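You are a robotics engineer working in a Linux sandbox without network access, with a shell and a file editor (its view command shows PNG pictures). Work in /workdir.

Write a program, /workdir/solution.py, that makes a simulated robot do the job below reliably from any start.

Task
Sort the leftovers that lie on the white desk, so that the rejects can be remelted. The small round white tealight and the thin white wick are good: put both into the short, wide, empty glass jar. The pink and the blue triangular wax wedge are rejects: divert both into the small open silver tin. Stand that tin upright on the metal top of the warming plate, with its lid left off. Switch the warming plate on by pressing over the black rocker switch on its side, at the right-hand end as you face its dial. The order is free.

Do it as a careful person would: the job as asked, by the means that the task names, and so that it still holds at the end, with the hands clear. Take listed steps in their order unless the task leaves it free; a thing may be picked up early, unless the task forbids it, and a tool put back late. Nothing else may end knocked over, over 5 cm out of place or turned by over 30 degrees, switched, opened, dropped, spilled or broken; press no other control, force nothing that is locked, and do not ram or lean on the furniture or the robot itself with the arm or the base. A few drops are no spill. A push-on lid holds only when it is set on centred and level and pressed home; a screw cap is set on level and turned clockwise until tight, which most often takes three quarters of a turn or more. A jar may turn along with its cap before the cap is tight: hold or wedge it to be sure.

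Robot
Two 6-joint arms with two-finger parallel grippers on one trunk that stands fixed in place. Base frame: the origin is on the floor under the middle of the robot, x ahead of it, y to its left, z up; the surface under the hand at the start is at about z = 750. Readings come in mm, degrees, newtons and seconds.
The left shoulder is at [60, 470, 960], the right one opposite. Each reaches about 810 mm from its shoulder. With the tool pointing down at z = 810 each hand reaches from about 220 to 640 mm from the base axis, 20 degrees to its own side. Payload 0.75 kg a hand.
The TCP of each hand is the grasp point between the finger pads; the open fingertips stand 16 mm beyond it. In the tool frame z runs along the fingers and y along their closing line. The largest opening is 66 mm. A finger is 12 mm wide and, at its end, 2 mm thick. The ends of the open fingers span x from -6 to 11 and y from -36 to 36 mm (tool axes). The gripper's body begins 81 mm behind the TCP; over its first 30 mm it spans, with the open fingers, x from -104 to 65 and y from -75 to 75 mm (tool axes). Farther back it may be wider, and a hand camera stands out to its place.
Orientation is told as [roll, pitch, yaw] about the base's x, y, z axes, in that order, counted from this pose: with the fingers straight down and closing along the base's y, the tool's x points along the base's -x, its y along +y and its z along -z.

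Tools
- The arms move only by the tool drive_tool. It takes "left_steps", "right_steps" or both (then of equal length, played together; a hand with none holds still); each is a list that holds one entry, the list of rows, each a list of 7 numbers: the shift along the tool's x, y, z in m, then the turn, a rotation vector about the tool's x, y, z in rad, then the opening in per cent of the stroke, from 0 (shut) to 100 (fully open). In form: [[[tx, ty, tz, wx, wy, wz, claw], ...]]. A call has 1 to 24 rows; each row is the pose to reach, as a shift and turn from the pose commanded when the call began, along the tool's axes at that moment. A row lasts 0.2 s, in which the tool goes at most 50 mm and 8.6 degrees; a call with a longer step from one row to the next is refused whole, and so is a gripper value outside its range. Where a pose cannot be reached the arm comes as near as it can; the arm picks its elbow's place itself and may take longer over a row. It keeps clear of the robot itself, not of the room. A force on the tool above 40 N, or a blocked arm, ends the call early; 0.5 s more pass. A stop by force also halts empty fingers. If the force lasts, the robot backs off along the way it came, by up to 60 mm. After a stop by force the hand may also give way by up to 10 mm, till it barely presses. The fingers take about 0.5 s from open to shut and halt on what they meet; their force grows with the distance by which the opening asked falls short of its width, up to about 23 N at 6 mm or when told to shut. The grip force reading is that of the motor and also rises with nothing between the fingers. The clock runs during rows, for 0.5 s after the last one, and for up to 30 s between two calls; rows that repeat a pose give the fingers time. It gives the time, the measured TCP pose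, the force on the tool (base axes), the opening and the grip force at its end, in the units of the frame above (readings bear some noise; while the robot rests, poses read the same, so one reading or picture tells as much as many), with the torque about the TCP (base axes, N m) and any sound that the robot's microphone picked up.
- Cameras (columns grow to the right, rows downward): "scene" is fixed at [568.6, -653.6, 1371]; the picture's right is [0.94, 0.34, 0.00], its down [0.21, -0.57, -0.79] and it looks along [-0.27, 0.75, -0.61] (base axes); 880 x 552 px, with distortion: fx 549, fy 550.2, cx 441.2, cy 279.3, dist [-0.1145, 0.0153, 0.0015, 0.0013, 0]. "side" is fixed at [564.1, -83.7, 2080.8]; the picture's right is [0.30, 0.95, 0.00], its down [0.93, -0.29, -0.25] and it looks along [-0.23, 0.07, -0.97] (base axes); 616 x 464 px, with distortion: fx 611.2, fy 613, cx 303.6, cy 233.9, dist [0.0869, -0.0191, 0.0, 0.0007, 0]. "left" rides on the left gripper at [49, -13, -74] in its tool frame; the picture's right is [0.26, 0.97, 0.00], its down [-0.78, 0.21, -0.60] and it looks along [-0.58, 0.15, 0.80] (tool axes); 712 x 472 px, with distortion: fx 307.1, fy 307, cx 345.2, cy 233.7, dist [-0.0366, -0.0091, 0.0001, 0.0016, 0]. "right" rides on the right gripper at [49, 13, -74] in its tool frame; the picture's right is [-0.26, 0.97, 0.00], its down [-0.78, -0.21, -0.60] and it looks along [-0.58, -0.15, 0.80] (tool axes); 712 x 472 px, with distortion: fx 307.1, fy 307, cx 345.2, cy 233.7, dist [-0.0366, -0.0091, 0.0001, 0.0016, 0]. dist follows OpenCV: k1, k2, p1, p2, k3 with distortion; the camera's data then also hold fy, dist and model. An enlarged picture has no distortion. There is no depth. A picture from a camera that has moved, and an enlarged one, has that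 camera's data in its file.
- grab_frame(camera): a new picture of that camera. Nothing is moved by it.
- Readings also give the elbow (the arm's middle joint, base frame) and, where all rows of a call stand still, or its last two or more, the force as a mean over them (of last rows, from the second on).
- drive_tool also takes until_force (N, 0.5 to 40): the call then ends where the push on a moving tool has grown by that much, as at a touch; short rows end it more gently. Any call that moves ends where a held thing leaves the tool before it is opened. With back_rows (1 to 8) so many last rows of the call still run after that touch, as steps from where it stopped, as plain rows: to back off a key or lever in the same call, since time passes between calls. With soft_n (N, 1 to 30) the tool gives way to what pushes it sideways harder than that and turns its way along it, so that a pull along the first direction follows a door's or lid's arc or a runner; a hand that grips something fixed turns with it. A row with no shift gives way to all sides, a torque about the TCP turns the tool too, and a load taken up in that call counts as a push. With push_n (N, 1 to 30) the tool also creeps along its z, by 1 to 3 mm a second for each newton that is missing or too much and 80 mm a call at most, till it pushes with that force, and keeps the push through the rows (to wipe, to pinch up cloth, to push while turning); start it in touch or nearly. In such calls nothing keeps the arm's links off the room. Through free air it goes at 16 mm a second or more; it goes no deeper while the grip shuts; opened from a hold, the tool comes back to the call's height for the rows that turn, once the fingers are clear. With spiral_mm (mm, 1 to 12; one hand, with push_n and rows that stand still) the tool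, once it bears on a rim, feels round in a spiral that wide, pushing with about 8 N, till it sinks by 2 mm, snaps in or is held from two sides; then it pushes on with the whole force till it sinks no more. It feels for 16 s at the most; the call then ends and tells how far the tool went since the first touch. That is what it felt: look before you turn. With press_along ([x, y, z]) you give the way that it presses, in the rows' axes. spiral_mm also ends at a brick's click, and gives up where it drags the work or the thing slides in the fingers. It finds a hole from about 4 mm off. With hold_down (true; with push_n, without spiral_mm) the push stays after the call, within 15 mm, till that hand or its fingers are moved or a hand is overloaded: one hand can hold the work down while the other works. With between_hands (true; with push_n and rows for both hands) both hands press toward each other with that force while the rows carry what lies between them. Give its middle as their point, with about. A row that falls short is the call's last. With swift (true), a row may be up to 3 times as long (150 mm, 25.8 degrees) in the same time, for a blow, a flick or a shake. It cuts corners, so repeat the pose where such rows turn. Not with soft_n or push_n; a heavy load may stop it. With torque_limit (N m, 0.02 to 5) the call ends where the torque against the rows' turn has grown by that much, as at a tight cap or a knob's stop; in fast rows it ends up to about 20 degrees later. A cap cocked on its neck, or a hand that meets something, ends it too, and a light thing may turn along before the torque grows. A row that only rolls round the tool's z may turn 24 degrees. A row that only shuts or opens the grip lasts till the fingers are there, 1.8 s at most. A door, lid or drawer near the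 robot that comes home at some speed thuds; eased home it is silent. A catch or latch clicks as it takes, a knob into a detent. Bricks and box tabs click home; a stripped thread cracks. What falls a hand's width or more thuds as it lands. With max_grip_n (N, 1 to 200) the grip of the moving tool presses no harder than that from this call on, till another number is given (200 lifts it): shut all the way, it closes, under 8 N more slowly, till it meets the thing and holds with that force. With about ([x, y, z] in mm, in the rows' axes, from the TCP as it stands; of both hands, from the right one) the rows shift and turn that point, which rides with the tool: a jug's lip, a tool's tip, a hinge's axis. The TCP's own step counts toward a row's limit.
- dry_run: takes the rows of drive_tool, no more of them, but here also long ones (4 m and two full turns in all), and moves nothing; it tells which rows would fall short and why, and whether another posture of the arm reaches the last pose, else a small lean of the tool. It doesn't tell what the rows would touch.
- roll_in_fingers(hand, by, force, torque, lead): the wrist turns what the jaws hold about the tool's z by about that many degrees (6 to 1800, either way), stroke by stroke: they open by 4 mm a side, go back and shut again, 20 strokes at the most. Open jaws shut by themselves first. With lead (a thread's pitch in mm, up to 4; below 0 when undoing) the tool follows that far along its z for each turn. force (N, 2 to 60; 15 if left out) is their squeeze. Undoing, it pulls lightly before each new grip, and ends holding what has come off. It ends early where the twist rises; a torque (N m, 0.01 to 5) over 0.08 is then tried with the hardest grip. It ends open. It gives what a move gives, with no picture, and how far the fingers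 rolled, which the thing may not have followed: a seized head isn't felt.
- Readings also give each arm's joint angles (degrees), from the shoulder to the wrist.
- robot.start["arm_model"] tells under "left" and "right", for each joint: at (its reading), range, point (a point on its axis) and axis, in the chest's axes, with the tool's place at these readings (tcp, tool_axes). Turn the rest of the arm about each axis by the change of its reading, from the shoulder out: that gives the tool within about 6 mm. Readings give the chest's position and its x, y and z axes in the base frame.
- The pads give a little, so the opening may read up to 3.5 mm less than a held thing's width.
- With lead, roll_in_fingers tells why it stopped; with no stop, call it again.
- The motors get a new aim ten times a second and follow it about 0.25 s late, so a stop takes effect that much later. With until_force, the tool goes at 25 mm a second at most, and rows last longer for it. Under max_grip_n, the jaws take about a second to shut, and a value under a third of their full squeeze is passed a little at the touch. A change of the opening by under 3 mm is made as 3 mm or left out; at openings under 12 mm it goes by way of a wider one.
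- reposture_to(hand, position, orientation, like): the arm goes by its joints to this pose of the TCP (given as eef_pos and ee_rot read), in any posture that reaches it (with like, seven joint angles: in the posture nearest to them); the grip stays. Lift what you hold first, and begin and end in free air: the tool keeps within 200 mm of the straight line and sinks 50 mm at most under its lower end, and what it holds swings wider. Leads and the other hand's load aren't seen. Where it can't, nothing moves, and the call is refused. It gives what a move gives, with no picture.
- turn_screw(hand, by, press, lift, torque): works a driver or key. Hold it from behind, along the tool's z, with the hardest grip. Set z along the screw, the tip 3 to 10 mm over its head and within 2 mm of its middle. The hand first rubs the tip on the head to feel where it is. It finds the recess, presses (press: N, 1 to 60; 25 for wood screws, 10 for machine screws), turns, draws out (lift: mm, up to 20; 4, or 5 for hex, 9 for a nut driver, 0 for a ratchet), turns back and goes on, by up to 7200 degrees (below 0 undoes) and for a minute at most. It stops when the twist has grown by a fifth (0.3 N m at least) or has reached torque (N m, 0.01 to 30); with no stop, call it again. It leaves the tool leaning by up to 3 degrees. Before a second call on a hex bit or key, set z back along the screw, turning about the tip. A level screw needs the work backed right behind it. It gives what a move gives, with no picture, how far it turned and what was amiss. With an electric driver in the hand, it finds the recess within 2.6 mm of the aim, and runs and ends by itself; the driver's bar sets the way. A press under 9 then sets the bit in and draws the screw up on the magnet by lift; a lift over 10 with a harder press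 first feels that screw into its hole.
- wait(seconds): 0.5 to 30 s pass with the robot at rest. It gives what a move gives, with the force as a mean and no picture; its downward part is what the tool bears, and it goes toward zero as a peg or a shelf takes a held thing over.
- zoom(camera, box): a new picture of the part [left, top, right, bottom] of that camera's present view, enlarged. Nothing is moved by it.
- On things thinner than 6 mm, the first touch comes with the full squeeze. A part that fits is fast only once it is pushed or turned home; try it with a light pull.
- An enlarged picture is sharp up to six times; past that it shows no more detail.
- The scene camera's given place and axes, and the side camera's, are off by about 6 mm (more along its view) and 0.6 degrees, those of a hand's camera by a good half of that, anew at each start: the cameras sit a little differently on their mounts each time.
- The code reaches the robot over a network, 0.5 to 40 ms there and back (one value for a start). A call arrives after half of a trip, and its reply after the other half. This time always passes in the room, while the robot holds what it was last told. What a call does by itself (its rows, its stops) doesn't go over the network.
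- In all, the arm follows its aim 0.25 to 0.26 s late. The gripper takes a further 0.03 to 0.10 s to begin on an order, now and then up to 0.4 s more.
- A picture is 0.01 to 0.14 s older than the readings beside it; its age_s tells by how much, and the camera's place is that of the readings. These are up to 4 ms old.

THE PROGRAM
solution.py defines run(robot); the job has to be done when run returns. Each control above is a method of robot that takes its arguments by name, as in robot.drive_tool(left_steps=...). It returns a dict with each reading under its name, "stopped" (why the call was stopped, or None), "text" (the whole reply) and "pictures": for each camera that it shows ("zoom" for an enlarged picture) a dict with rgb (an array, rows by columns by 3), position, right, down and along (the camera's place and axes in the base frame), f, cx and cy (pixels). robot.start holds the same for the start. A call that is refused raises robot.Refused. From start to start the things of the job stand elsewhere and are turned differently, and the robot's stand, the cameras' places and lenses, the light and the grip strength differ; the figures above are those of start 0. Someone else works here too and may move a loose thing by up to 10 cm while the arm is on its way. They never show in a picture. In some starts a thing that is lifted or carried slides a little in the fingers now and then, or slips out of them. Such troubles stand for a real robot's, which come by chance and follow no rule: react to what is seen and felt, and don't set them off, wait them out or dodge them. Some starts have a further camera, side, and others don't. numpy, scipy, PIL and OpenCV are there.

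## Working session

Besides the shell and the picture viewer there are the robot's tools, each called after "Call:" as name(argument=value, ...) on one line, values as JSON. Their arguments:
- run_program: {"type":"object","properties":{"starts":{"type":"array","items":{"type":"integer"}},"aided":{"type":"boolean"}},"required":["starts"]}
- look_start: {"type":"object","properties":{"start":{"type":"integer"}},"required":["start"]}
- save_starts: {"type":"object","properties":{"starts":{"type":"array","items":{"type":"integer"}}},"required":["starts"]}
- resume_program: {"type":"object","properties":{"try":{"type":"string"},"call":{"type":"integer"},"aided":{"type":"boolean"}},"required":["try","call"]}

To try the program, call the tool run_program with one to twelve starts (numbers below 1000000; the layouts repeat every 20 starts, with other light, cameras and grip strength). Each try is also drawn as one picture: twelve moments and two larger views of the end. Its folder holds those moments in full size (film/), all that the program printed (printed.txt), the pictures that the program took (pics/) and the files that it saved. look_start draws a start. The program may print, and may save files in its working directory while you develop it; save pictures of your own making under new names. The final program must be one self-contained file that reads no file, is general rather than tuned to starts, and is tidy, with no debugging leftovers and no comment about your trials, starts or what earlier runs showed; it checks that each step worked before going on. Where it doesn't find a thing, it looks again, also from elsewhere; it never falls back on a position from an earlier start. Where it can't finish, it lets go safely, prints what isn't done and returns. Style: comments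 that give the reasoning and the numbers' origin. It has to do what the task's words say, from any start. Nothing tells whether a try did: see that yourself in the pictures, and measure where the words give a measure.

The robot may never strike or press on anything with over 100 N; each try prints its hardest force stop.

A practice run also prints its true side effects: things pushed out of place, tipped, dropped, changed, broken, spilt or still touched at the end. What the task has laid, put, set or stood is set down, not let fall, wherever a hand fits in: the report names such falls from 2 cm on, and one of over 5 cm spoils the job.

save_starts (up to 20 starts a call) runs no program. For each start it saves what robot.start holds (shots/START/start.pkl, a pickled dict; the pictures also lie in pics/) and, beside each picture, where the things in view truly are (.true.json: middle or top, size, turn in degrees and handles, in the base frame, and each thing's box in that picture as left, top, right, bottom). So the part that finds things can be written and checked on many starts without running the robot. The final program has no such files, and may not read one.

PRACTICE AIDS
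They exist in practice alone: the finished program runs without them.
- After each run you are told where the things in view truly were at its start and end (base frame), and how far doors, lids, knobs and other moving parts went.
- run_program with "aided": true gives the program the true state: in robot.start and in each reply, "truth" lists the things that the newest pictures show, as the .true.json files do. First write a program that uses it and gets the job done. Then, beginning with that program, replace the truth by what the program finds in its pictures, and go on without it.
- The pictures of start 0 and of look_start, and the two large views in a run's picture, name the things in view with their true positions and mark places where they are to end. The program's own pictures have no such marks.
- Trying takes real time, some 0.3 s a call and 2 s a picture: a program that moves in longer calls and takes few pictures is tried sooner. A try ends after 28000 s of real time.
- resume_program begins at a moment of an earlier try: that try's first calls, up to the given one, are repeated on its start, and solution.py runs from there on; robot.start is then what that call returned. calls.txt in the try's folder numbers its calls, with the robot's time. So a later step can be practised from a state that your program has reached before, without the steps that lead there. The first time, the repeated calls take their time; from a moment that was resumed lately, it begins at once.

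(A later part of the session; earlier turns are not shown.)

Call:
run_program(starts=[45,46,49,50,51,54,55,56,58,59,72,77], aided=true)

```text
start 45: the program ran to its end; ended at 368 s after 227 calls; force stops 0; side effects: none; picture: runs/027_start45/film.png
truly, at the start (base frame, mm): tealight middle [501.0, -178.0, 758.0], turned 108.0 degrees; empty candle jar middle [288.0, -158.0, 794.0], turned -159.0 degrees; waxed wick middle [436.0, -91.0, 758.0], turned -18.0 degrees; wax wedge middle [338.0, -11.0, 753.0], turned -96.0 degrees; candle tin middle [271.0, 120.0, 775.0], turned 120.0 degrees; wax wedge middle [290.0, 223.0, 753.0], turned -167.0 degrees; warming plate top [537.0, 159.0, 862.0], turned -82.0 degrees; warming plate switch middle [568.0, 6.0, 806.0], turned to -0.0 degrees (shut 0.0, open 24.0); warming plate dial middle [452.0, 125.0, 795.0], turned to 0.0 degrees (shut 0.0, open 210.0); warming plate middle [541.0, 151.0, 806.0], turned -82.0 degrees; candle tin lid middle [550.0, -320.0, 755.0], turned -90.0 degrees; waxy wick holder middle [680.0, -150.0, 754.0], turned -90.0 degrees
truly, at the end (base frame, mm): tealight middle [287.0, -160.0, 765.0], turned 140.0 degrees; empty candle jar middle [288.0, -158.0, 794.0], turned -159.0 degrees; waxed wick middle [289.0, -161.0, 806.0], turned -78.0 degrees; wax wedge middle [547.0, 154.0, 869.0], turned -131.0 degrees; candle tin middle [536.0, 159.0, 887.0], turned -150.0 degrees; wax wedge middle [544.0, 159.0, 875.0], turned -127.0 degrees; warming plate top [537.0, 159.0, 862.0], turned -82.0 degrees; warming plate switch middle [568.0, 6.0, 806.0], turned to 24.0 degrees (shut 0.0, open 24.0); heat gun switch middle [508.0, 491.0, 803.0], turned to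 -0.0 degrees (shut 0.0, open 24.0); heat gun middle [500.0, 452.0, 774.0], turned -103.0 degrees; heat gun cord middle [548.0, 701.0, 947.0]; wax wedge middle [261.0, 720.0, 753.0], turned 50.0 degrees; candle tin lid middle [550.0, -320.0, 755.0], turned -90.0 degrees; wax wedge middle [214.0, 726.0, 753.0], turned -75.0 degrees; wax wedge middle [303.0, 755.0, 753.0], turned -80.0 degrees; wax wedge middle [243.0, 760.0, 753.0], turned 110.0 degrees
truly, parts that move: warming plate switch turns from 0 (shut) to 24 (open) degrees: -0 at the start, -0 to 24 on the way, 24 at the end; warming plate dial turns from 0 (shut) to 210 (open) degrees: 0 at the start, 0 to 0 on the way, 0 at the end; heat gun switch turns from 0 (shut) to 24 (open) degrees: -0 at the start, -0 to -0 on the way, -0 at the end; front box flap turns from 0 (shut) to 200 (open) degrees: 181.1 at the start, 181.1 to 181.1 on the way, 181.1 at the end; tare key slides from 0 (shut) to 2 (open) mm: -0 at the start, -0 to -0 on the way, -0 at the end; left box flap turns from 0 (shut) to 200 (open) degrees: 158.1 at the start, 158.1 to 158.1 on the way, 158.1 at the end
All done.

start 46: the program ran to its end; ended at 391 s after 240 calls; force stops 0; side effects: none; picture: runs/027_start46/film.png
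truly, at the start (base frame, mm): tealight middle [457.0, -180.0, 758.0], turned -85.0 degrees; empty candle jar middle [303.0, -279.0, 794.0], turned -133.0 degrees; waxed wick middle [277.0, -127.0, 758.0], turned -13.0 degrees; wax wedge middle [354.0, -71.0, 753.0], turned 170.0 degrees; candle tin middle [264.0, -37.0, 775.0], turned 72.0 degrees; wax wedge middle [220.0, 76.0, 753.0], turned 139.0 degrees; warming plate top [537.0, 109.0, 862.0], turned -82.0 degrees; warming plate switch middle [568.0, -45.0, 806.0], turned to -0.0 degrees (shut 0.0, open 24.0); warming plate dial middle [452.0, 75.0, 795.0], turned to 0.0 degrees (shut 0.0, open 210.0); warming plate middle [541.0, 101.0, 806.0], turned -82.0 degrees; heat gun middle [500.0, 402.0, 774.0], turned -103.0 degrees; heat gun switch middle [508.0, 440.0, 803.0], turned to -0.0 degrees (shut 0.0, open 24.0)
truly, at the end (base frame, mm): tealight middle [301.0, -279.0, 765.0], turned -67.0 degrees; empty candle jar middle [303.0, -279.0, 794.0], turned -133.0 degrees; waxed wick middle [299.0, -280.0, 806.0], turned 178.0 degrees; wax wedge middle [538.0, 109.0, 869.0], turned -94.0 degrees; candle tin middle [537.0, 108.0, 887.0], turned 97.0 degrees; wax wedge middle [546.0, 112.0, 875.0], turned -102.0 degrees; warming plate top [537.0, 109.0, 862.0], turned -82.0 degrees; warming plate switch middle [568.0, -45.0, 806.0], turned to 24.0 degrees (shut 0.0, open 24.0); heat gun switch middle [508.0, 440.0, 803.0], turned to -0.0 degrees (shut 0.0, open 24.0); heat gun cord middle [548.0, 651.0, 947.0]; heat gun middle [500.0, 402.0, 774.0], turned -103.0 degrees; wax wedge middle [261.0, 670.0, 753.0], turned 50.0 degrees; candle tin lid middle [550.0, -370.0, 755.0], turned -90.0 degrees; wax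 wedge middle [214.0, 676.0, 753.0], turned -75.0 degrees; plastic spoon middle [65.0, 638.0, 752.0], turned -165.0 degrees
truly, parts that move: warming plate switch turns from 0 (shut) to 24 (open) degrees: -0 at the start, -0 to 24 on the way, 24 at the end; warming plate dial turns from 0 (shut) to 210 (open) degrees: 0 at the start, 0 to 0 on the way, 0 at the end; heat gun switch turns from 0 (shut) to 24 (open) degrees: -0 at the start, -0 to -0 on the way, -0 at the end; front box flap turns from 0 (shut) to 200 (open) degrees: 181.1 at the start, 181.1 to 181.1 on the way, 181.1 at the end; tare key slides from 0 (shut) to 2 (open) mm: -0 at the start, -0 to -0 on the way, -0 at the end; left box flap turns from 0 (shut) to 200 (open) degrees: 158.1 at the start, 158.1 to 158.1 on the way, 158.1 at the end
All done.

start 49: the program ran to its end; ended at 323 s after 202 calls; force stops 0; side effects: none; picture: runs/027_start49/film.png
truly, at the start (base frame, mm): tealight middle [447.0, -151.0, 758.0], turned 101.0 degrees; empty candle jar middle [355.0, -305.0, 794.0], turned -117.0 degrees; waxed wick middle [234.0, -85.0, 758.0], turned 87.0 degrees; wax wedge middle [316.0, -33.0, 753.0], turned 126.0 degrees; candle tin middle [239.0, 56.0, 775.0], turned -107.0 degrees; wax wedge middle [299.0, 189.0, 753.0], turned 30.0 degrees; warming plate top [487.0, 159.0, 862.0], turned -82.0 degrees; warming plate switch middle [518.0, 6.0, 806.0], turned to -0.0 degrees (shut 0.0, open 24.0); warming plate dial middle [402.0, 125.0, 795.0], turned to 0.0 degrees (shut 0.0, open 210.0); warming plate middle [491.0, 151.0, 806.0], turned -82.0 degrees; candle tin lid middle [500.0, -320.0, 755.0], turned -90.0 degrees
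truly, at the end (base frame, mm): tealight middle [352.0, -307.0, 765.0], turned 86.0 degrees; empty candle jar middle [355.0, -305.0, 794.0], turned -117.0 degrees; waxed wick middle [352.0, -308.0, 806.0], turned -150.0 degrees; wax wedge middle [490.0, 156.0, 869.0], turned -179.0 degrees; candle tin middle [490.0, 156.0, 887.0], turned -76.0 degrees; wax wedge middle [490.0, 157.0, 875.0], turned -179.0 degrees; warming plate top [487.0, 159.0, 862.0], turned -82.0 degrees; warming plate switch middle [518.0, 6.0, 806.0], turned to 24.0 degrees (shut 0.0, open 24.0); heat gun switch middle [458.0, 491.0, 803.0], turned to -0.0 degrees (shut 0.0, open 24.0); heat gun middle [450.0, 452.0, 774.0], turned -103.0 degrees; heat gun cord middle [498.0, 701.0, 947.0]; candle tin lid middle [500.0, -320.0, 755.0], turned -90.0 degrees; wax wedge middle [211.0, 720.0, 753.0], turned 50.0 degrees; wax wedge middle [253.0, 755.0, 753.0], turned -80.0 degrees; wax wedge middle [164.0, 726.0, 753.0], turned -75.0 degrees; warming plate middle [491.0, 151.0, 806.0], turned -82.0 degrees
truly, parts that move: warming plate switch turns from 0 (shut) to 24 (open) degrees: -0 at the start, -0 to 24 on the way, 24 at the end; warming plate dial turns from 0 (shut) to 210 (open) degrees: 0 at the start, 0 to 0 on the way, 0 at the end; front box flap turns from 0 (shut) to 200 (open) degrees: 181.1 at the start, 181.1 to 181.1 on the way, 181.1 at the end; heat gun switch turns from 0 (shut) to 24 (open) degrees: -0 at the start, -0 to -0 on the way, -0 at the end; left box flap turns from 0 (shut) to 200 (open) degrees: 158.1 at the start, 158.1 to 158.1 on the way, 158.1 at the end; tare key slides from 0 (shut) to 2 (open) mm: -0 at the start, -0 to -0 on the way, -0 at the end
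All done.

start 50: the program ran to its end; ended at 332 s after 205 calls; force stops 0; side effects: none; picture: runs/027_start50/film.png
truly, at the start (base frame, mm): tealight middle [471.0, -302.0, 758.0], turned 128.0 degrees; empty candle jar middle [306.0, -314.0, 794.0], turned -98.0 degrees; waxed wick middle [361.0, 29.0, 758.0], turned 179.0 degrees; wax wedge middle [248.0, 84.0, 753.0], turned -152.0 degrees; candle tin middle [372.0, 94.0, 775.0], turned -107.0 degrees; wax wedge middle [379.0, 183.0, 753.0], turned -90.0 degrees; warming plate top [537.0, 159.0, 862.0], turned -82.0 degrees; warming plate switch middle [568.0, 5.0, 806.0], turned to -0.0 degrees (shut 0.0, open 24.0); warming plate dial middle [452.0, 125.0, 795.0], turned to 0.0 degrees (shut 0.0, open 210.0); warming plate middle [541.0, 151.0, 806.0], turned -82.0 degrees; candle tin lid middle [550.0, -320.0, 755.0], turned -90.0 degrees
truly, at the end (base frame, mm): tealight middle [311.0, -310.0, 765.0], turned 144.0 degrees; empty candle jar middle [306.0, -314.0, 794.0], turned -98.0 degrees; waxed wick middle [296.0, -320.0, 819.0], turned -150.0 degrees; wax wedge middle [536.0, 161.0, 869.0], turned -15.0 degrees; candle tin middle [537.0, 161.0, 887.0], turned -79.0 degrees; wax wedge middle [531.0, 155.0, 875.0], turned 94.0 degrees; warming plate top [537.0, 159.0, 862.0], turned -82.0 degrees; warming plate switch middle [568.0, 5.0, 806.0], turned to 24.0 degrees (shut 0.0, open 24.0); heat gun switch middle [508.0, 490.0, 803.0], turned to -0.0 degrees (shut 0.0, open 24.0); heat gun middle [500.0, 452.0, 774.0], turned -103.0 degrees; heat gun cord middle [548.0, 701.0, 947.0]; wax wedge middle [261.0, 720.0, 753.0], turned 50.0 degrees; candle tin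 lid middle [550.0, -320.0, 755.0], turned -90.0 degrees; wax wedge middle [214.0, 726.0, 753.0], turned -75.0 degrees; wax wedge middle [303.0, 755.0, 753.0], turned -80.0 degrees; wax wedge middle [243.0, 760.0, 753.0], turned 110.0 degrees
truly, parts that move: warming plate switch turns from 0 (shut) to 24 (open) degrees: -0 at the start, -0 to 24 on the way, 24 at the end; warming plate dial turns from 0 (shut) to 210 (open) degrees: 0 at the start, 0 to 0 on the way, 0 at the end; front box flap turns from 0 (shut) to 200 (open) degrees: 181.1 at the start, 181.1 to 181.1 on the way, 181.1 at the end; heat gun switch turns from 0 (shut) to 24 (open) degrees: -0 at the start, -0 to -0 on the way, -0 at the end; tare key slides from 0 (shut) to 2 (open) mm: -0 at the start, -0 to -0 on the way, -0 at the end; left box flap turns from 0 (shut) to 200 (open) degrees: 158.1 at the start, 158.1 to 158.1 on the way, 158.1 at the end
All done.

start 51: the program ran to its end; ended at 532 s after 371 calls; force stops 0; side effects: none; picture: runs/027_start51/film.png
truly, at the start (base frame, mm): tealight middle [573.0, -78.0, 758.0], turned 127.0 degrees; empty candle jar middle [270.0, -110.0, 794.0], turned -173.0 degrees; waxed wick middle [395.0, -79.0, 758.0], turned 175.0 degrees; wax wedge middle [396.0, 123.0, 753.0], turned 152.0 degrees; candle tin middle [238.0, 154.0, 775.0], turned -60.0 degrees; wax wedge middle [266.0, 344.0, 753.0], turned 99.0 degrees; warming plate top [537.0, 209.0, 862.0], turned -82.0 degrees; warming plate switch middle [568.0, 55.0, 806.0], turned to -0.0 degrees (shut 0.0, open 24.0); warming plate dial middle [452.0, 175.0, 795.0], turned to 0.0 degrees (shut 0.0, open 210.0); warming plate middle [541.0,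 201.0, 806.0], turned -82.0 degrees; candle tin lid middle [550.0, -270.0, 755.0], turned -90.0 degrees; waxy wick holder middle [680.0, -100.0, 754.0], turned -90.0 degrees; heat gun middle [500.0, 502.0, 774.0], turned -103.0 degrees; front box flap middle [771.0, 31.0, 974.0], turned to 181.1 degrees (shut 0.0, open 200.0); heat gun switch middle [508.0, 540.0, 803.0], turned to -0.0 degrees (shut 0.0, open 24.0)
truly, at the end (base frame, mm): tealight middle [278.0, -95.0, 776.0], turned 150.0 degrees; empty candle jar middle [270.0, -110.0, 794.0], turned -174.0 degrees; waxed wick middle [272.0, -115.0, 806.0], turned -42.0 degrees; wax wedge middle [537.0, 210.0, 869.0], turned -166.0 degrees; candle tin middle [537.0, 209.0, 887.0], turned -16.0 degrees; wax wedge middle [535.0, 210.0, 875.0], turned 165.0 degrees; warming plate top [537.0, 209.0, 862.0], turned -82.0 degrees; warming plate switch middle [568.0, 55.0, 806.0], turned to 24.0 degrees (shut 0.0, open 24.0); heat gun switch middle [508.0, 540.0, 803.0], turned to -0.0 degrees (shut 0.0, open 24.0); heat gun middle [500.0, 502.0, 774.0], turned -103.0 degrees; heat gun cord middle [549.0, 751.0, 947.0]; warming plate dial middle [452.0, 175.0, 795.0], turned to 0.0 degrees (shut 0.0, open 210.0); warming plate middle [541.0, 201.0, 806.0], turned -82.0 degrees; candle tin lid middle [550.0, -270.0, 755.0], turned -90.0 degrees; wax wedge middle [261.0, 770.0, 753.0], turned 50.0 degrees; wax wedge middle [214.0, 776.0, 753.0], turned -75.0 degrees
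truly, parts that move: warming plate switch turns from 0 (shut) to 24 (open) degrees: -0 at the start, -0 to 24 on the way, 24 at the end; warming plate dial turns from 0 (shut) to 210 (open) degrees: 0 at the start, 0 to 0 on the way, 0 at the end; front box flap turns from 0 (shut) to 200 (open) degrees: 181.1 at the start, 181.1 to 181.1 on the way, 181.1 at the end; heat gun switch turns from 0 (shut) to 24 (open) degrees: -0 at the start, -0 to -0 on the way, -0 at the end; fan rotor turns from 0 (shut) to 360 (open) degrees: 0 at the start, 0 to 0 on the way, 0 at the end; tare key slides from 0 (shut) to 2 (open) mm: -0 at the start, -0 to -0 on the way, -0 at the end; left box flap turns from 0 (shut) to 200 (open) degrees: 158.1 at the start, 158.1 to 158.1 on the way, 158.1 at the end
tealight: the tealight is not to be seen
tealight: the tealight is not to be seen
tealight: the tealight is not to be seen
Not done: tealight

start 54: the program ran to its end; ended at 380 s after 239 calls; force stops 0; side effects: none; picture: runs/027_start54/film.png
truly, at the start (base frame, mm): tealight middle [451.0, -30.0, 758.0], turned -72.0 degrees; empty candle jar middle [267.0, -174.0, 794.0], turned 157.0 degrees; waxed wick middle [249.0, -56.0, 758.0], turned 66.0 degrees; wax wedge middle [400.0, 59.0, 753.0], turned 12.0 degrees; candle tin middle [306.0, 165.0, 775.0], turned 111.0 degrees; wax wedge middle [379.0, 344.0, 753.0], turned -131.0 degrees; warming plate top [537.0, 209.0, 862.0], turned -82.0 degrees; warming plate switch middle [568.0, 56.0, 806.0], turned to -0.0 degrees (shut 0.0, open 24.0); warming plate dial middle [452.0, 175.0, 795.0], turned to 0.0 degrees (shut 0.0, open 210.0); candle tin lid middle [550.0, -270.0, 755.0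], turned -90.0 degrees; warming plate middle [541.0, 201.0, 806.0], turned -82.0 degrees; waxy wick holder middle [680.0, -100.0, 754.0], turned -90.0 degrees; front box flap middle [771.0, 31.0, 974.0], turned to 181.1 degrees (shut 0.0, open 200.0)
truly, at the end (base frame, mm): tealight middle [266.0, -170.0, 765.0], turned -68.0 degrees; empty candle jar middle [266.0, -174.0, 794.0], turned 157.0 degrees; waxed wick middle [267.0, -185.0, 820.0], turned -91.0 degrees; wax wedge middle [537.0, 208.0, 869.0], turned -2.0 degrees; candle tin middle [536.0, 208.0, 887.0], turned 153.0 degrees; wax wedge middle [540.0, 201.0, 875.0], turned -112.0 degrees; warming plate top [537.0, 209.0, 862.0], turned -82.0 degrees; warming plate switch middle [568.0, 56.0, 806.0], turned to 24.0 degrees (shut 0.0, open 24.0); heat gun switch middle [508.0, 541.0, 803.0], turned to -0.0 degrees (shut 0.0, open 24.0); heat gun middle [500.0, 502.0, 774.0], turned -103.0 degrees; heat gun cord middle [548.0, 751.0, 947.0]; warming plate dial middle [452.0, 175.0, 795.0], turned to 0.0 degrees (shut 0.0, open 210.0); candle tin lid middle [550.0, -270.0, 755.0], turned -90.0 degrees; warming plate middle [541.0, 201.0, 806.0], turned -82.0 degrees; wax wedge middle [261.0, 770.0, 753.0], turned 50.0 degrees; wax wedge middle [214.0, 776.0, 753.0], turned -75.0 degrees
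truly, parts that move: warming plate switch turns from 0 (shut) to 24 (open) degrees: -0 at the start, -0 to 24 on the way, 24 at the end; warming plate dial turns from 0 (shut) to 210 (open) degrees: 0 at the start, 0 to 0 on the way, 0 at the end; front box flap turns from 0 (shut) to 200 (open) degrees: 181.1 at the start, 181.1 to 181.1 on the way, 181.1 at the end; heat gun switch turns from 0 (shut) to 24 (open) degrees: -0 at the start, -0 to -0 on the way, -0 at the end; tare key slides from 0 (shut) to 2 (open) mm: -0 at the start, -0 to -0 on the way, -0 at the end; left box flap turns from 0 (shut) to 200 (open) degrees: 158.1 at the start, 158.1 to 158.1 on the way, 158.1 at the end; fan rotor turns from 0 (shut) to 360 (open) degrees: 0 at the start, 0 to 0 on the way, 0 at the end
All done.

start 55: the program ran to its end; ended at 317 s after 198 calls; force stops 0; side effects: none; picture: runs/027_start55/film.png
truly, at the start (base frame, mm): tealight middle [517.0, -116.0, 758.0], turned -120.0 degrees; empty candle jar middle [331.0, -170.0, 794.0], turned 17.0 degrees; waxed wick middle [315.0, -87.0, 758.0], turned -171.0 degrees; wax wedge middle [401.0, 6.0, 753.0], turned -69.0 degrees; candle tin middle [320.0, 90.0, 775.0], turned -168.0 degrees; wax wedge middle [240.0, 165.0, 753.0], turned -19.0 degrees; warming plate top [537.0, 159.0, 862.0], turned -82.0 degrees; warming plate switch middle [568.0, 6.0, 806.0], turned to -0.0 degrees (shut 0.0, open 24.0); warming plate dial middle [452.0, 125.0, 795.0], turned to 0.0 degrees (shut 0.0, open 210.0); warming plate middle [541.0, 151.0, 806.0], turned -82.0 degrees; candle tin lid middle [550.0, -320.0, 755.0], turned -90.0 degrees; heat gun middle [500.0, 452.0, 774.0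], turned -103.0 degrees; waxy wick holder middle [680.0, -150.0, 754.0], turned -90.0 degrees; heat gun switch middle [508.0, 491.0, 803.0], turned to -0.0 degrees (shut 0.0, open 24.0)
truly, at the end (base frame, mm): tealight middle [333.0, -169.0, 765.0], turned -121.0 degrees; empty candle jar middle [331.0, -170.0, 794.0], turned 17.0 degrees; waxed wick middle [317.0, -169.0, 819.0], turned 176.0 degrees; wax wedge middle [536.0, 168.0, 869.0], turned -7.0 degrees; candle tin middle [538.0, 161.0, 887.0], turned -44.0 degrees; wax wedge middle [537.0, 159.0, 875.0], turned 62.0 degrees; warming plate top [537.0, 159.0, 862.0], turned -82.0 degrees; warming plate switch middle [568.0, 6.0, 806.0], turned to 24.0 degrees (shut 0.0, open 24.0); heat gun switch middle [508.0, 491.0, 803.0], turned to -0.0 degrees (shut 0.0, open 24.0); heat gun middle [500.0, 452.0, 774.0], turned -103.0 degrees; heat gun cord middle [548.0, 701.0, 947.0]; wax wedge middle [261.0, 720.0, 753.0], turned 50.0 degrees; candle tin lid middle [550.0, -320.0, 755.0], turned -90.0 degrees; wax wedge middle [214.0, 726.0, 753.0], turned -75.0 degrees; wax wedge middle [303.0, 755.0, 753.0], turned -80.0 degrees; wax wedge middle [243.0, 760.0, 753.0], turned 110.0 degrees
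truly, parts that move: warming plate switch turns from 0 (shut) to 24 (open) degrees: -0 at the start, -0 to 24 on the way, 24 at the end; warming plate dial turns from 0 (shut) to 210 (open) degrees: 0 at the start, 0 to 0 on the way, 0 at the end; heat gun switch turns from 0 (shut) to 24 (open) degrees: -0 at the start, -0 to -0 on the way, -0 at the end; front box flap turns from 0 (shut) to 200 (open) degrees: 181.1 at the start, 181.1 to 181.1 on the way, 181.1 at the end; tare key slides from 0 (shut) to 2 (open) mm: -0 at the start, -0 to -0 on the way, -0 at the end; left box flap turns from 0 (shut) to 200 (open) degrees: 158.1 at the start, 158.1 to 158.1 on the way, 158.1 at the end
All done.

start 56: the program ran to its end; ended at 392 s after 245 calls; force stops 0; side effects: none; picture: runs/027_start56/film.png
truly, at the start (base frame, mm): tealight middle [565.0, -99.0, 758.0], turned 5.0 degrees; empty candle jar middle [279.0, -159.0, 794.0], turned 159.0 degrees; waxed wick middle [288.0, 31.0, 758.0], turned 11.0 degrees; wax wedge middle [259.0, 140.0, 753.0], turned 83.0 degrees; candle tin middle [345.0, 162.0, 775.0], turned 49.0 degrees; wax wedge middle [295.0, 379.0, 753.0], turned 159.0 degrees; warming plate top [537.0, 209.0, 862.0], turned -82.0 degrees; warming plate switch middle [568.0, 55.0, 806.0], turned to -0.0 degrees (shut 0.0, open 24.0); warming plate dial middle [452.0, 175.0, 795.0], turned to 0.0 degrees (shut 0.0, open 210.0); candle tin lid middle [550.0, -270.0, 755.0], turned -90.0 degrees; warming plate middle [541.0, 201.0, 806.0], turned -82.0 degrees; waxy wick holder middle [680.0, -100.0, 754.0], turned -90.0 degrees; front box flap middle [771.0, 31.0, 974.0], turned to 181.1 degrees (shut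 0.0, open 200.0)
truly, at the end (base frame, mm): tealight middle [282.0, -159.0, 765.0], turned 20.0 degrees; empty candle jar middle [279.0, -160.0, 794.0], turned 159.0 degrees; waxed wick middle [281.0, -174.0, 821.0], turned -88.0 degrees; wax wedge middle [530.0, 211.0, 869.0], turned 83.0 degrees; candle tin middle [536.0, 206.0, 887.0], turned 107.0 degrees; wax wedge middle [536.0, 206.0, 875.0], turned -164.0 degrees; warming plate top [537.0, 209.0, 862.0], turned -82.0 degrees; warming plate switch middle [568.0, 55.0, 806.0], turned to 24.0 degrees (shut 0.0, open 24.0); heat gun switch middle [508.0, 540.0, 803.0], turned to -0.0 degrees (shut 0.0, open 24.0); heat gun middle [500.0, 502.0, 774.0], turned -103.0 degrees; heat gun cord middle [549.0, 751.0, 947.0]; candle tin lid middle [550.0, -270.0, 755.0], turned -90.0 degrees; warming plate dial middle [452.0, 175.0, 795.0], turned to 0.0 degrees (shut 0.0, open 210.0); wax wedge middle [261.0, 770.0, 753.0], turned 50.0 degrees; warming plate middle [541.0, 201.0, 806.0], turned -82.0 degrees; wax wedge middle [214.0, 776.0, 753.0], turned -75.0 degrees
truly, parts that move: warming plate switch turns from 0 (shut) to 24 (open) degrees: -0 at the start, -0 to 24 on the way, 24 at the end; warming plate dial turns from 0 (shut) to 210 (open) degrees: 0 at the start, 0 to 0 on the way, 0 at the end; front box flap turns from 0 (shut) to 200 (open) degrees: 181.1 at the start, 181.1 to 181.1 on the way, 181.1 at the end; heat gun switch turns from 0 (shut) to 24 (open) degrees: -0 at the start, -0 to -0 on the way, -0 at the end; tare key slides from 0 (shut) to 2 (open) mm: -0 at the start, -0 to -0 on the way, -0 at the end; left box flap turns from 0 (shut) to 200 (open) degrees: 158.1 at the start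, 158.1 to 158.1 on the way, 158.1 at the end
All done.

start 58: the program ran to its end; ended at 574 s after 330 calls; force stops 0; side effects: none; picture: runs/027_start58/film.png
truly, at the start (base frame, mm): tealight middle [497.0, -139.0, 758.0], turned 37.0 degrees; empty candle jar middle [338.0, -296.0, 794.0], turned -99.0 degrees; waxed wick middle [227.0, -116.0, 758.0], turned -82.0 degrees; wax wedge middle [218.0, 28.0, 753.0], turned -59.0 degrees; candle tin middle [341.0, 88.0, 775.0], turned 47.0 degrees; wax wedge middle [395.0, 304.0, 753.0], turned -60.0 degrees; warming plate top [537.0, 159.0, 862.0], turned -82.0 degrees; warming plate switch middle [568.0, 6.0, 806.0], turned to -0.0 degrees (shut 0.0, open 24.0); warming plate dial middle [452.0, 125.0, 795.0], turned to 0.0 degrees (shut 0.0, open 210.0); warming plate middle [541.0, 151.0, 806.0], turned -82.0 degrees; candle tin lid middle [550.0, -320.0, 755.0], turned -90.0 degrees; waxy wick holder middle [680.0, -150.0, 754.0], turned -90.0 degrees; heat gun middle [500.0, 452.0, 774.0], turned -103.0 degrees; front box flap middle [771.0, -19.0, 974.0], turned to 181.1 degrees (shut 0.0, open 200.0)
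truly, at the end (base frame, mm): tealight middle [335.0, -298.0, 765.0], turned 37.0 degrees; empty candle jar middle [338.0, -296.0, 794.0], turned -99.0 degrees; waxed wick middle [335.0, -297.0, 805.0], turned -151.0 degrees; wax wedge middle [538.0, 150.0, 869.0], turned 154.0 degrees; candle tin middle [536.0, 158.0, 887.0], turned 151.0 degrees; wax wedge middle [535.0, 165.0, 875.0], turned -26.0 degrees; warming plate top [537.0, 159.0, 862.0], turned -82.0 degrees; warming plate switch middle [568.0, 6.0, 806.0], turned to 24.0 degrees (shut 0.0, open 24.0); heat gun switch middle [508.0, 491.0, 803.0], turned to -0.0 degrees (shut 0.0, open 24.0); heat gun middle [500.0, 452.0, 774.0], turned -103.0 degrees; heat gun cord middle [548.0, 701.0, 947.0]; wax wedge middle [261.0, 720.0, 753.0], turned 50.0 degrees; candle tin lid middle [550.0, -320.0, 755.0], turned -90.0 degrees; wax wedge middle [214.0, 726.0, 753.0], turned -75.0 degrees; wax wedge middle [303.0, 755.0, 753.0], turned -80.0 degrees; wax wedge middle [243.0, 760.0, 753.0], turned 110.0 degrees
truly, parts that move: warming plate switch turns from 0 (shut) to 24 (open) degrees: -0 at the start, -0 to 24 on the way, 24 at the end; warming plate dial turns from 0 (shut) to 210 (open) degrees: 0 at the start, 0 to 0 on the way, 0 at the end; front box flap turns from 0 (shut) to 200 (open) degrees: 181.1 at the start, 181.1 to 181.1 on the way, 181.1 at the end; heat gun switch turns from 0 (shut) to 24 (open) degrees: -0 at the start, -0 to -0 on the way, -0 at the end; left box flap turns from 0 (shut) to 200 (open) degrees: 158.1 at the start, 158.1 to 158.1 on the way, 158.1 at the end; tare key slides from 0 (shut) to 2 (open) mm: -0 at the start, -0 to -0 on the way, -0 at the end
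wick: the wick was not where the hand looked for it
wick: the wick was not where the hand looked for it
wick: the wick was not where the hand looked for it
wick: the wick was not where the hand looked for it
wick: the wick was not where the hand looked for it
wick: the wick was not where the hand looked for it
All done.

start 59: the program ran to its end; ended at 308 s after 197 calls; force stops 0; side effects: none; picture: runs/027_start59/film.png
truly, at the start (base frame, mm): tealight middle [503.0, -208.0, 758.0], turned -149.0 degrees; empty candle jar middle [232.0, -285.0, 794.0], turned -172.0 degrees; waxed wick middle [407.0, -211.0, 758.0], turned -109.0 degrees; wax wedge middle [223.0, -149.0, 753.0], turned 79.0 degrees; candle tin middle [259.0, 31.0, 775.0], turned -84.0 degrees; wax wedge middle [350.0, 204.0, 753.0], turned -142.0 degrees; warming plate top [537.0, 109.0, 862.0], turned -82.0 degrees; warming plate switch middle [568.0, -45.0, 806.0], turned to -0.0 degrees (shut 0.0, open 24.0); warming plate dial middle [452.0, 75.0, 795.0], turned to 0.0 degrees (shut 0.0, open 210.0); candle tin lid middle [550.0, -370.0, 755.0], turned -90.0 degrees; warming plate middle [541.0, 101.0, 806.0], turned -82.0 degrees; waxy wick holder middle [680.0, -200.0, 754.0], turned -90.0 degrees; front box flap middle [771.0, -69.0, 974.0], turned to 181.1 degrees (shut 0.0, open 200.0)
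truly, at the end (base frame, mm): tealight middle [228.0, -288.0, 765.0], turned -149.0 degrees; empty candle jar middle [232.0, -285.0, 794.0], turned -172.0 degrees; waxed wick middle [227.0, -289.0, 807.0], turned -136.0 degrees; wax wedge middle [537.0, 102.0, 869.0], turned -157.0 degrees; candle tin middle [538.0, 108.0, 887.0], turned -26.0 degrees; wax wedge middle [535.0, 108.0, 875.0], turned -10.0 degrees; warming plate top [537.0, 109.0, 862.0], turned -82.0 degrees; warming plate switch middle [568.0, -45.0, 806.0], turned to 24.0 degrees (shut 0.0, open 24.0); heat gun switch middle [508.0, 440.0, 803.0], turned to -0.0 degrees (shut 0.0, open 24.0); heat gun cord middle [548.0, 651.0, 947.0]; heat gun middle [500.0, 402.0, 774.0], turned -103.0 degrees; candle tin lid middle [550.0, -370.0, 755.0], turned -90.0 degrees
truly, parts that move: warming plate switch turns from 0 (shut) to 24 (open) degrees: -0 at the start, -0 to 24 on the way, 24 at the end; warming plate dial turns from 0 (shut) to 210 (open) degrees: 0 at the start, 0 to 0 on the way, 0 at the end; front box flap turns from 0 (shut) to 200 (open) degrees: 181.1 at the start, 181.1 to 181.1 on the way, 181.1 at the end; heat gun switch turns from 0 (shut) to 24 (open) degrees: -0 at the start, -0 to -0 on the way, -0 at the end; tare key slides from 0 (shut) to 2 (open) mm: -0 at the start, -0 to -0 on the way, -0 at the end; left box flap turns from 0 (shut) to 200 (open) degrees: 158.1 at the start, 158.1 to 158.1 on the way, 158.1 at the end
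All done.

start 72: the program ran to its end; ended at 363 s after 226 calls; force stops 0; side effects: none; picture: runs/027_start72/film.png
truly, at the start (base frame, mm): tealight middle [601.0, -264.0, 758.0], turned -136.0 degrees; empty candle jar middle [286.0, -265.0, 794.0], turned 97.0 degrees; waxed wick middle [361.0, -176.0, 758.0], turned 13.0 degrees; wax wedge middle [318.0, 59.0, 753.0], turned 178.0 degrees; candle tin middle [415.0, 17.0, 775.0], turned -133.0 degrees; wax wedge middle [355.0, 159.0, 753.0], turned 50.0 degrees; warming plate top [587.0, 109.0, 862.0], turned -82.0 degrees; warming plate switch middle [618.0, -45.0, 806.0], turned to -0.0 degrees (shut 0.0, open 24.0); warming plate dial middle [502.0, 75.0, 795.0], turned to 0.0 degrees (shut 0.0, open 210.0); warming plate middle [591.0, 101.0, 806.0], turned -82.0 degrees
truly, at the end (base frame, mm): tealight middle [282.0, -267.0, 765.0], turned -117.0 degrees; empty candle jar middle [285.0, -265.0, 794.0], turned 96.0 degrees; waxed wick middle [282.0, -266.0, 805.0], turned -168.0 degrees; wax wedge middle [587.0, 110.0, 869.0], turned 163.0 degrees; candle tin middle [586.0, 109.0, 887.0], turned -106.0 degrees; wax wedge middle [588.0, 114.0, 875.0], turned 166.0 degrees; warming plate top [587.0, 109.0, 862.0], turned -82.0 degrees; warming plate switch middle [618.0, -45.0, 806.0], turned to 24.0 degrees (shut 0.0, open 24.0); heat gun switch middle [558.0, 440.0, 803.0], turned to -0.0 degrees (shut 0.0, open 24.0); heat gun cord middle [598.0, 651.0, 947.0]; heat gun middle [550.0, 402.0, 774.0], turned -103.0 degrees; wax wedge middle [311.0, 670.0, 753.0], turned 50.0 degrees; wax wedge middle [264.0, 676.0, 753.0], turned -75.0 degrees; wax wedge middle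 [353.0, 705.0, 753.0], turned -80.0 degrees; wax wedge middle [293.0, 710.0, 753.0], turned 110.0 degrees; wax wedge middle [241.0, 715.0, 753.0], turned 160.0 degrees
truly, parts that move: warming plate switch turns from 0 (shut) to 24 (open) degrees: -0 at the start, -0 to 24 on the way, 24 at the end; warming plate dial turns from 0 (shut) to 210 (open) degrees: 0 at the start, 0 to 0 on the way, 0 at the end; heat gun switch turns from 0 (shut) to 24 (open) degrees: -0 at the start, -0 to -0 on the way, -0 at the end; front box flap turns from 0 (shut) to 200 (open) degrees: 181.1 at the start, 181.1 to 181.1 on the way, 181.1 at the end; tare key slides from 0 (shut) to 2 (open) mm: -0 at the start, -0 to -0 on the way, -0 at the end; left box flap turns from 0 (shut) to 200 (open) degrees: 158.1 at the start, 158.1 to 158.1 on the way, 158.1 at the end
All done.

start 77: the program ran to its end; ended at 317 s after 197 calls; force stops 0; side effects: none; picture: runs/027_start77/film.png
truly, at the start (base frame, mm): tealight middle [496.0, -259.0, 758.0], turned -7.0 degrees; empty candle jar middle [426.0, -367.0, 794.0], turned 91.0 degrees; waxed wick middle [381.0, -175.0, 758.0], turned 179.0 degrees; wax wedge middle [362.0, -64.0, 753.0], turned 175.0 degrees; candle tin middle [359.0, 32.0, 775.0], turned 118.0 degrees; wax wedge middle [408.0, 153.0, 753.0], turned 116.0 degrees; warming plate top [587.0, 109.0, 862.0], turned -82.0 degrees; warming plate switch middle [618.0, -45.0, 806.0], turned to -0.0 degrees (shut 0.0, open 24.0); warming plate dial middle [502.0, 75.0, 795.0], turned to 0.0 degrees (shut 0.0, open 210.0); warming plate middle [591.0, 101.0, 806.0], turned -82.0 degrees; heat gun middle [550.0, 402.0, 774.0],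 turned -103.0 degrees
truly, at the end (base frame, mm): tealight middle [423.0, -369.0, 765.0], turned -32.0 degrees; empty candle jar middle [426.0, -368.0, 794.0], turned 91.0 degrees; waxed wick middle [423.0, -366.0, 806.0], turned 136.0 degrees; wax wedge middle [591.0, 109.0, 869.0], turned -151.0 degrees; candle tin middle [584.0, 109.0, 887.0], turned 167.0 degrees; wax wedge middle [586.0, 114.0, 875.0], turned 165.0 degrees; warming plate top [587.0, 109.0, 862.0], turned -82.0 degrees; warming plate switch middle [618.0, -45.0, 806.0], turned to 24.0 degrees (shut 0.0, open 24.0); heat gun switch middle [558.0, 440.0, 803.0], turned to -0.0 degrees (shut 0.0, open 24.0); heat gun cord middle [598.0, 651.0, 947.0]; heat gun middle [550.0, 402.0, 774.0], turned -103.0 degrees; candle tin lid middle [600.0, -370.0, 755.0], turned -90.0 degrees
truly, parts that move: warming plate switch turns from 0 (shut) to 24 (open) degrees: -0 at the start, -0 to 24 on the way, 24 at the end; warming plate dial turns from 0 (shut) to 210 (open) degrees: 0 at the start, 0 to 0 on the way, 0 at the end; heat gun switch turns from 0 (shut) to 24 (open) degrees: -0 at the start, -0 to -0 on the way, -0 at the end; front box flap turns from 0 (shut) to 200 (open) degrees: 181.1 at the start, 181.1 to 181.1 on the way, 181.1 at the end; tare key slides from 0 (shut) to 2 (open) mm: -0 at the start, -0 to -0 on the way, -0 at the end; left box flap turns from 0 (shut) to 200 (open) degrees: 158.1 at the start, 158.1 to 158.1 on the way, 158.1 at the end
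All done.
```

```bash
cd /workdir; head -14 runs/027_start51/trace.txt | cut -c1-130; echo; grep -n wick runs/027_start58/trace.txt | cut -c1-110 | sed -n '2,14p;88,108p'; grep -H "MOVED\|False\|stopped" runs/027_*/trace.txt | grep -v start51 | cut -c10-130
```

```text
   78 survey 63 jar[ 272. -107.] e[1.6 2.8] tin[237. 156.] e[-0.8  2.3] lid[ 553. -265.] e[3.3 4.8] teal[575. -73.] e[2.2 4.8] pin
   78 plan 63 tealight right lean 28 w 38 56 tilt 0 None
  100  spot 65 True teal[575. -72.] e[2.  5.7]
  102  spot 67 True teal[575. -72.] e[1.8 5.7]
  108  hold 36.4 [ 8.5  0.  25.6] 120
  108  picked 71 36.4
  113  hold 36.4 [ 8.5  0.  25.6] 120
  113  spot 73 True jar[ 272. -109.] e[1.6 1.2]
  118  spot 78 True jar[ 271. -108.] e[1.4 1.9]
  120  letgo 79 36.4 lean 20 low 803.5
  128  spot 84 True jar[ 272. -108.] e[1.7 1.6]
  128 arrived tealight False [277.0, -95.0, 776.0] 90
  150 survey 112 jar[ 272. -107.] e[1.6 2.8] tin[237. 156.] e[-0.7  2.3] lid[ 552. -265.] e[2.5 5.1] pink[395. 127.]153° e[-0.9  3
  173  spot 114 True jar[ 272. -109.] e[1.5 1.5]

13:  119 plan 77 wick right lean 25 w 2.5 14.5 tilt 20 None
14:  124  spot 79 True wick[ 227. -119.]-82° e[-0. -3.]0°
15:  128  spot 81 True wick[ 228. -130.]-81° e[  0.9 -13.6]1°
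16:  131 plan 82 wick right lean 15 w 2.5 14.5 tilt 12 None
17:  134  spot 84 True wick[ 226. -120.]-81° e[-1.  -3.5]1°
18:  134 plan 84 wick right lean 25 w 2.5 14.5 tilt 20 None
19:  139  spot 86 True wick[ 227. -121.]-81° e[-0.3 -4.6]1°
20:  142  spot 88 True wick[ 228. -129.]-81° e[  0.7 -13. ]1°
21:  146 plan 89 wick right lean 15 w 2.5 14.5 tilt 12 None
22:  149  spot 91 True wick[ 226. -119.]-81° e[-1.3 -3.3]1°
23:  149 plan 91 wick right lean 25 w 2.5 14.5 tilt 20 None
24:  154  spot 93 True wick[ 227. -120.]-81° e[-0.2 -3.7]1°
25:  157  spot 95 True wick[ 228. -129.]-81° e[  0.7 -13.3]1°
141:  520  spot 296 True wick[ 227. -119.]-82° e[ 0.1 -3.4]0°
142:  523  spot 298 True wick[ 227. -128.]-81° e[  0.3 -11.6]1°
143:  526 plan 299 wick right lean 15 w 2.5 14.5 tilt 12 None
144:  528  spot 301 True wick[ 226. -121.]-81° e[-0.9 -4.9]1°
145:  532  spot 303 True wick[ 226. -117.]-81° e[-1.2 -1.1]1°
152:  564 arrived wick True [335.0, -297.0, 805.0] 53
start45/trace.txt:  161 arrived wick False [289.0, -161.0, 806.0] 53
start46/trace.txt:   99   MOVED tealight [ 18. -88.   0.] [718, 122]
start46/trace.txt:   99  spot 62 False tealight lost
start54/trace.txt:   96   MOVED tealight [38. 37.  0.] [582, 119]
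start54/trace.txt:   96  spot 62 False tealight lost
start56/trace.txt:  187 arrived wick False [281.0, -174.0, 821.0] 50
start72/trace.txt:   95   MOVED tealight [-21.  55.   0.] [828, 119]
start72/trace.txt:   95  spot 60 False tealight lost
```

```bash
cd /workdir && ls && wc -l src/*.py
```

```text
__pycache__
build.py
cal1.py
cal2.py
calls.py
data.py
dev.py
e_cal.py
e_common.py
e_dry.py
e_p1.py
e_p2.py
e_p3.py
e_res.py
e_set.py
e_slip.py
e_spy.py
e_sw.py
e_truth.py
fing.py
fr1.py
geo.py
grid0.py
kin.py
kin0.py
lib.py
mont.py
pics
pnp0.py
runs
shots
sol_v1.py
solution.py
src
start0
sub.py
t_cal0.py
t_cal1.py
t_cal2.py
t_cal3.py
t_chk.py
t_edge.py
t_edge2.py
t_hold.py
t_in.py
t_in2.py
t_lamp.py
t_m.py
t_ov.py
t_p.py
t_plan.py
t_press.py
t_prof.py
t_ring.py
t_spot.py
t_surv.py
t_sw.py
t_sw2.py
t_tip.py
t_v.py
tab.py
  156 src/a_geom.py
   97 src/c_view.py
   90 src/d_room.py
  262 src/e_arm.py
  249 src/f_calib.py
  327 src/g_find.py
  200 src/h_plan.py
  500 src/i_job.py
 1881 total
```

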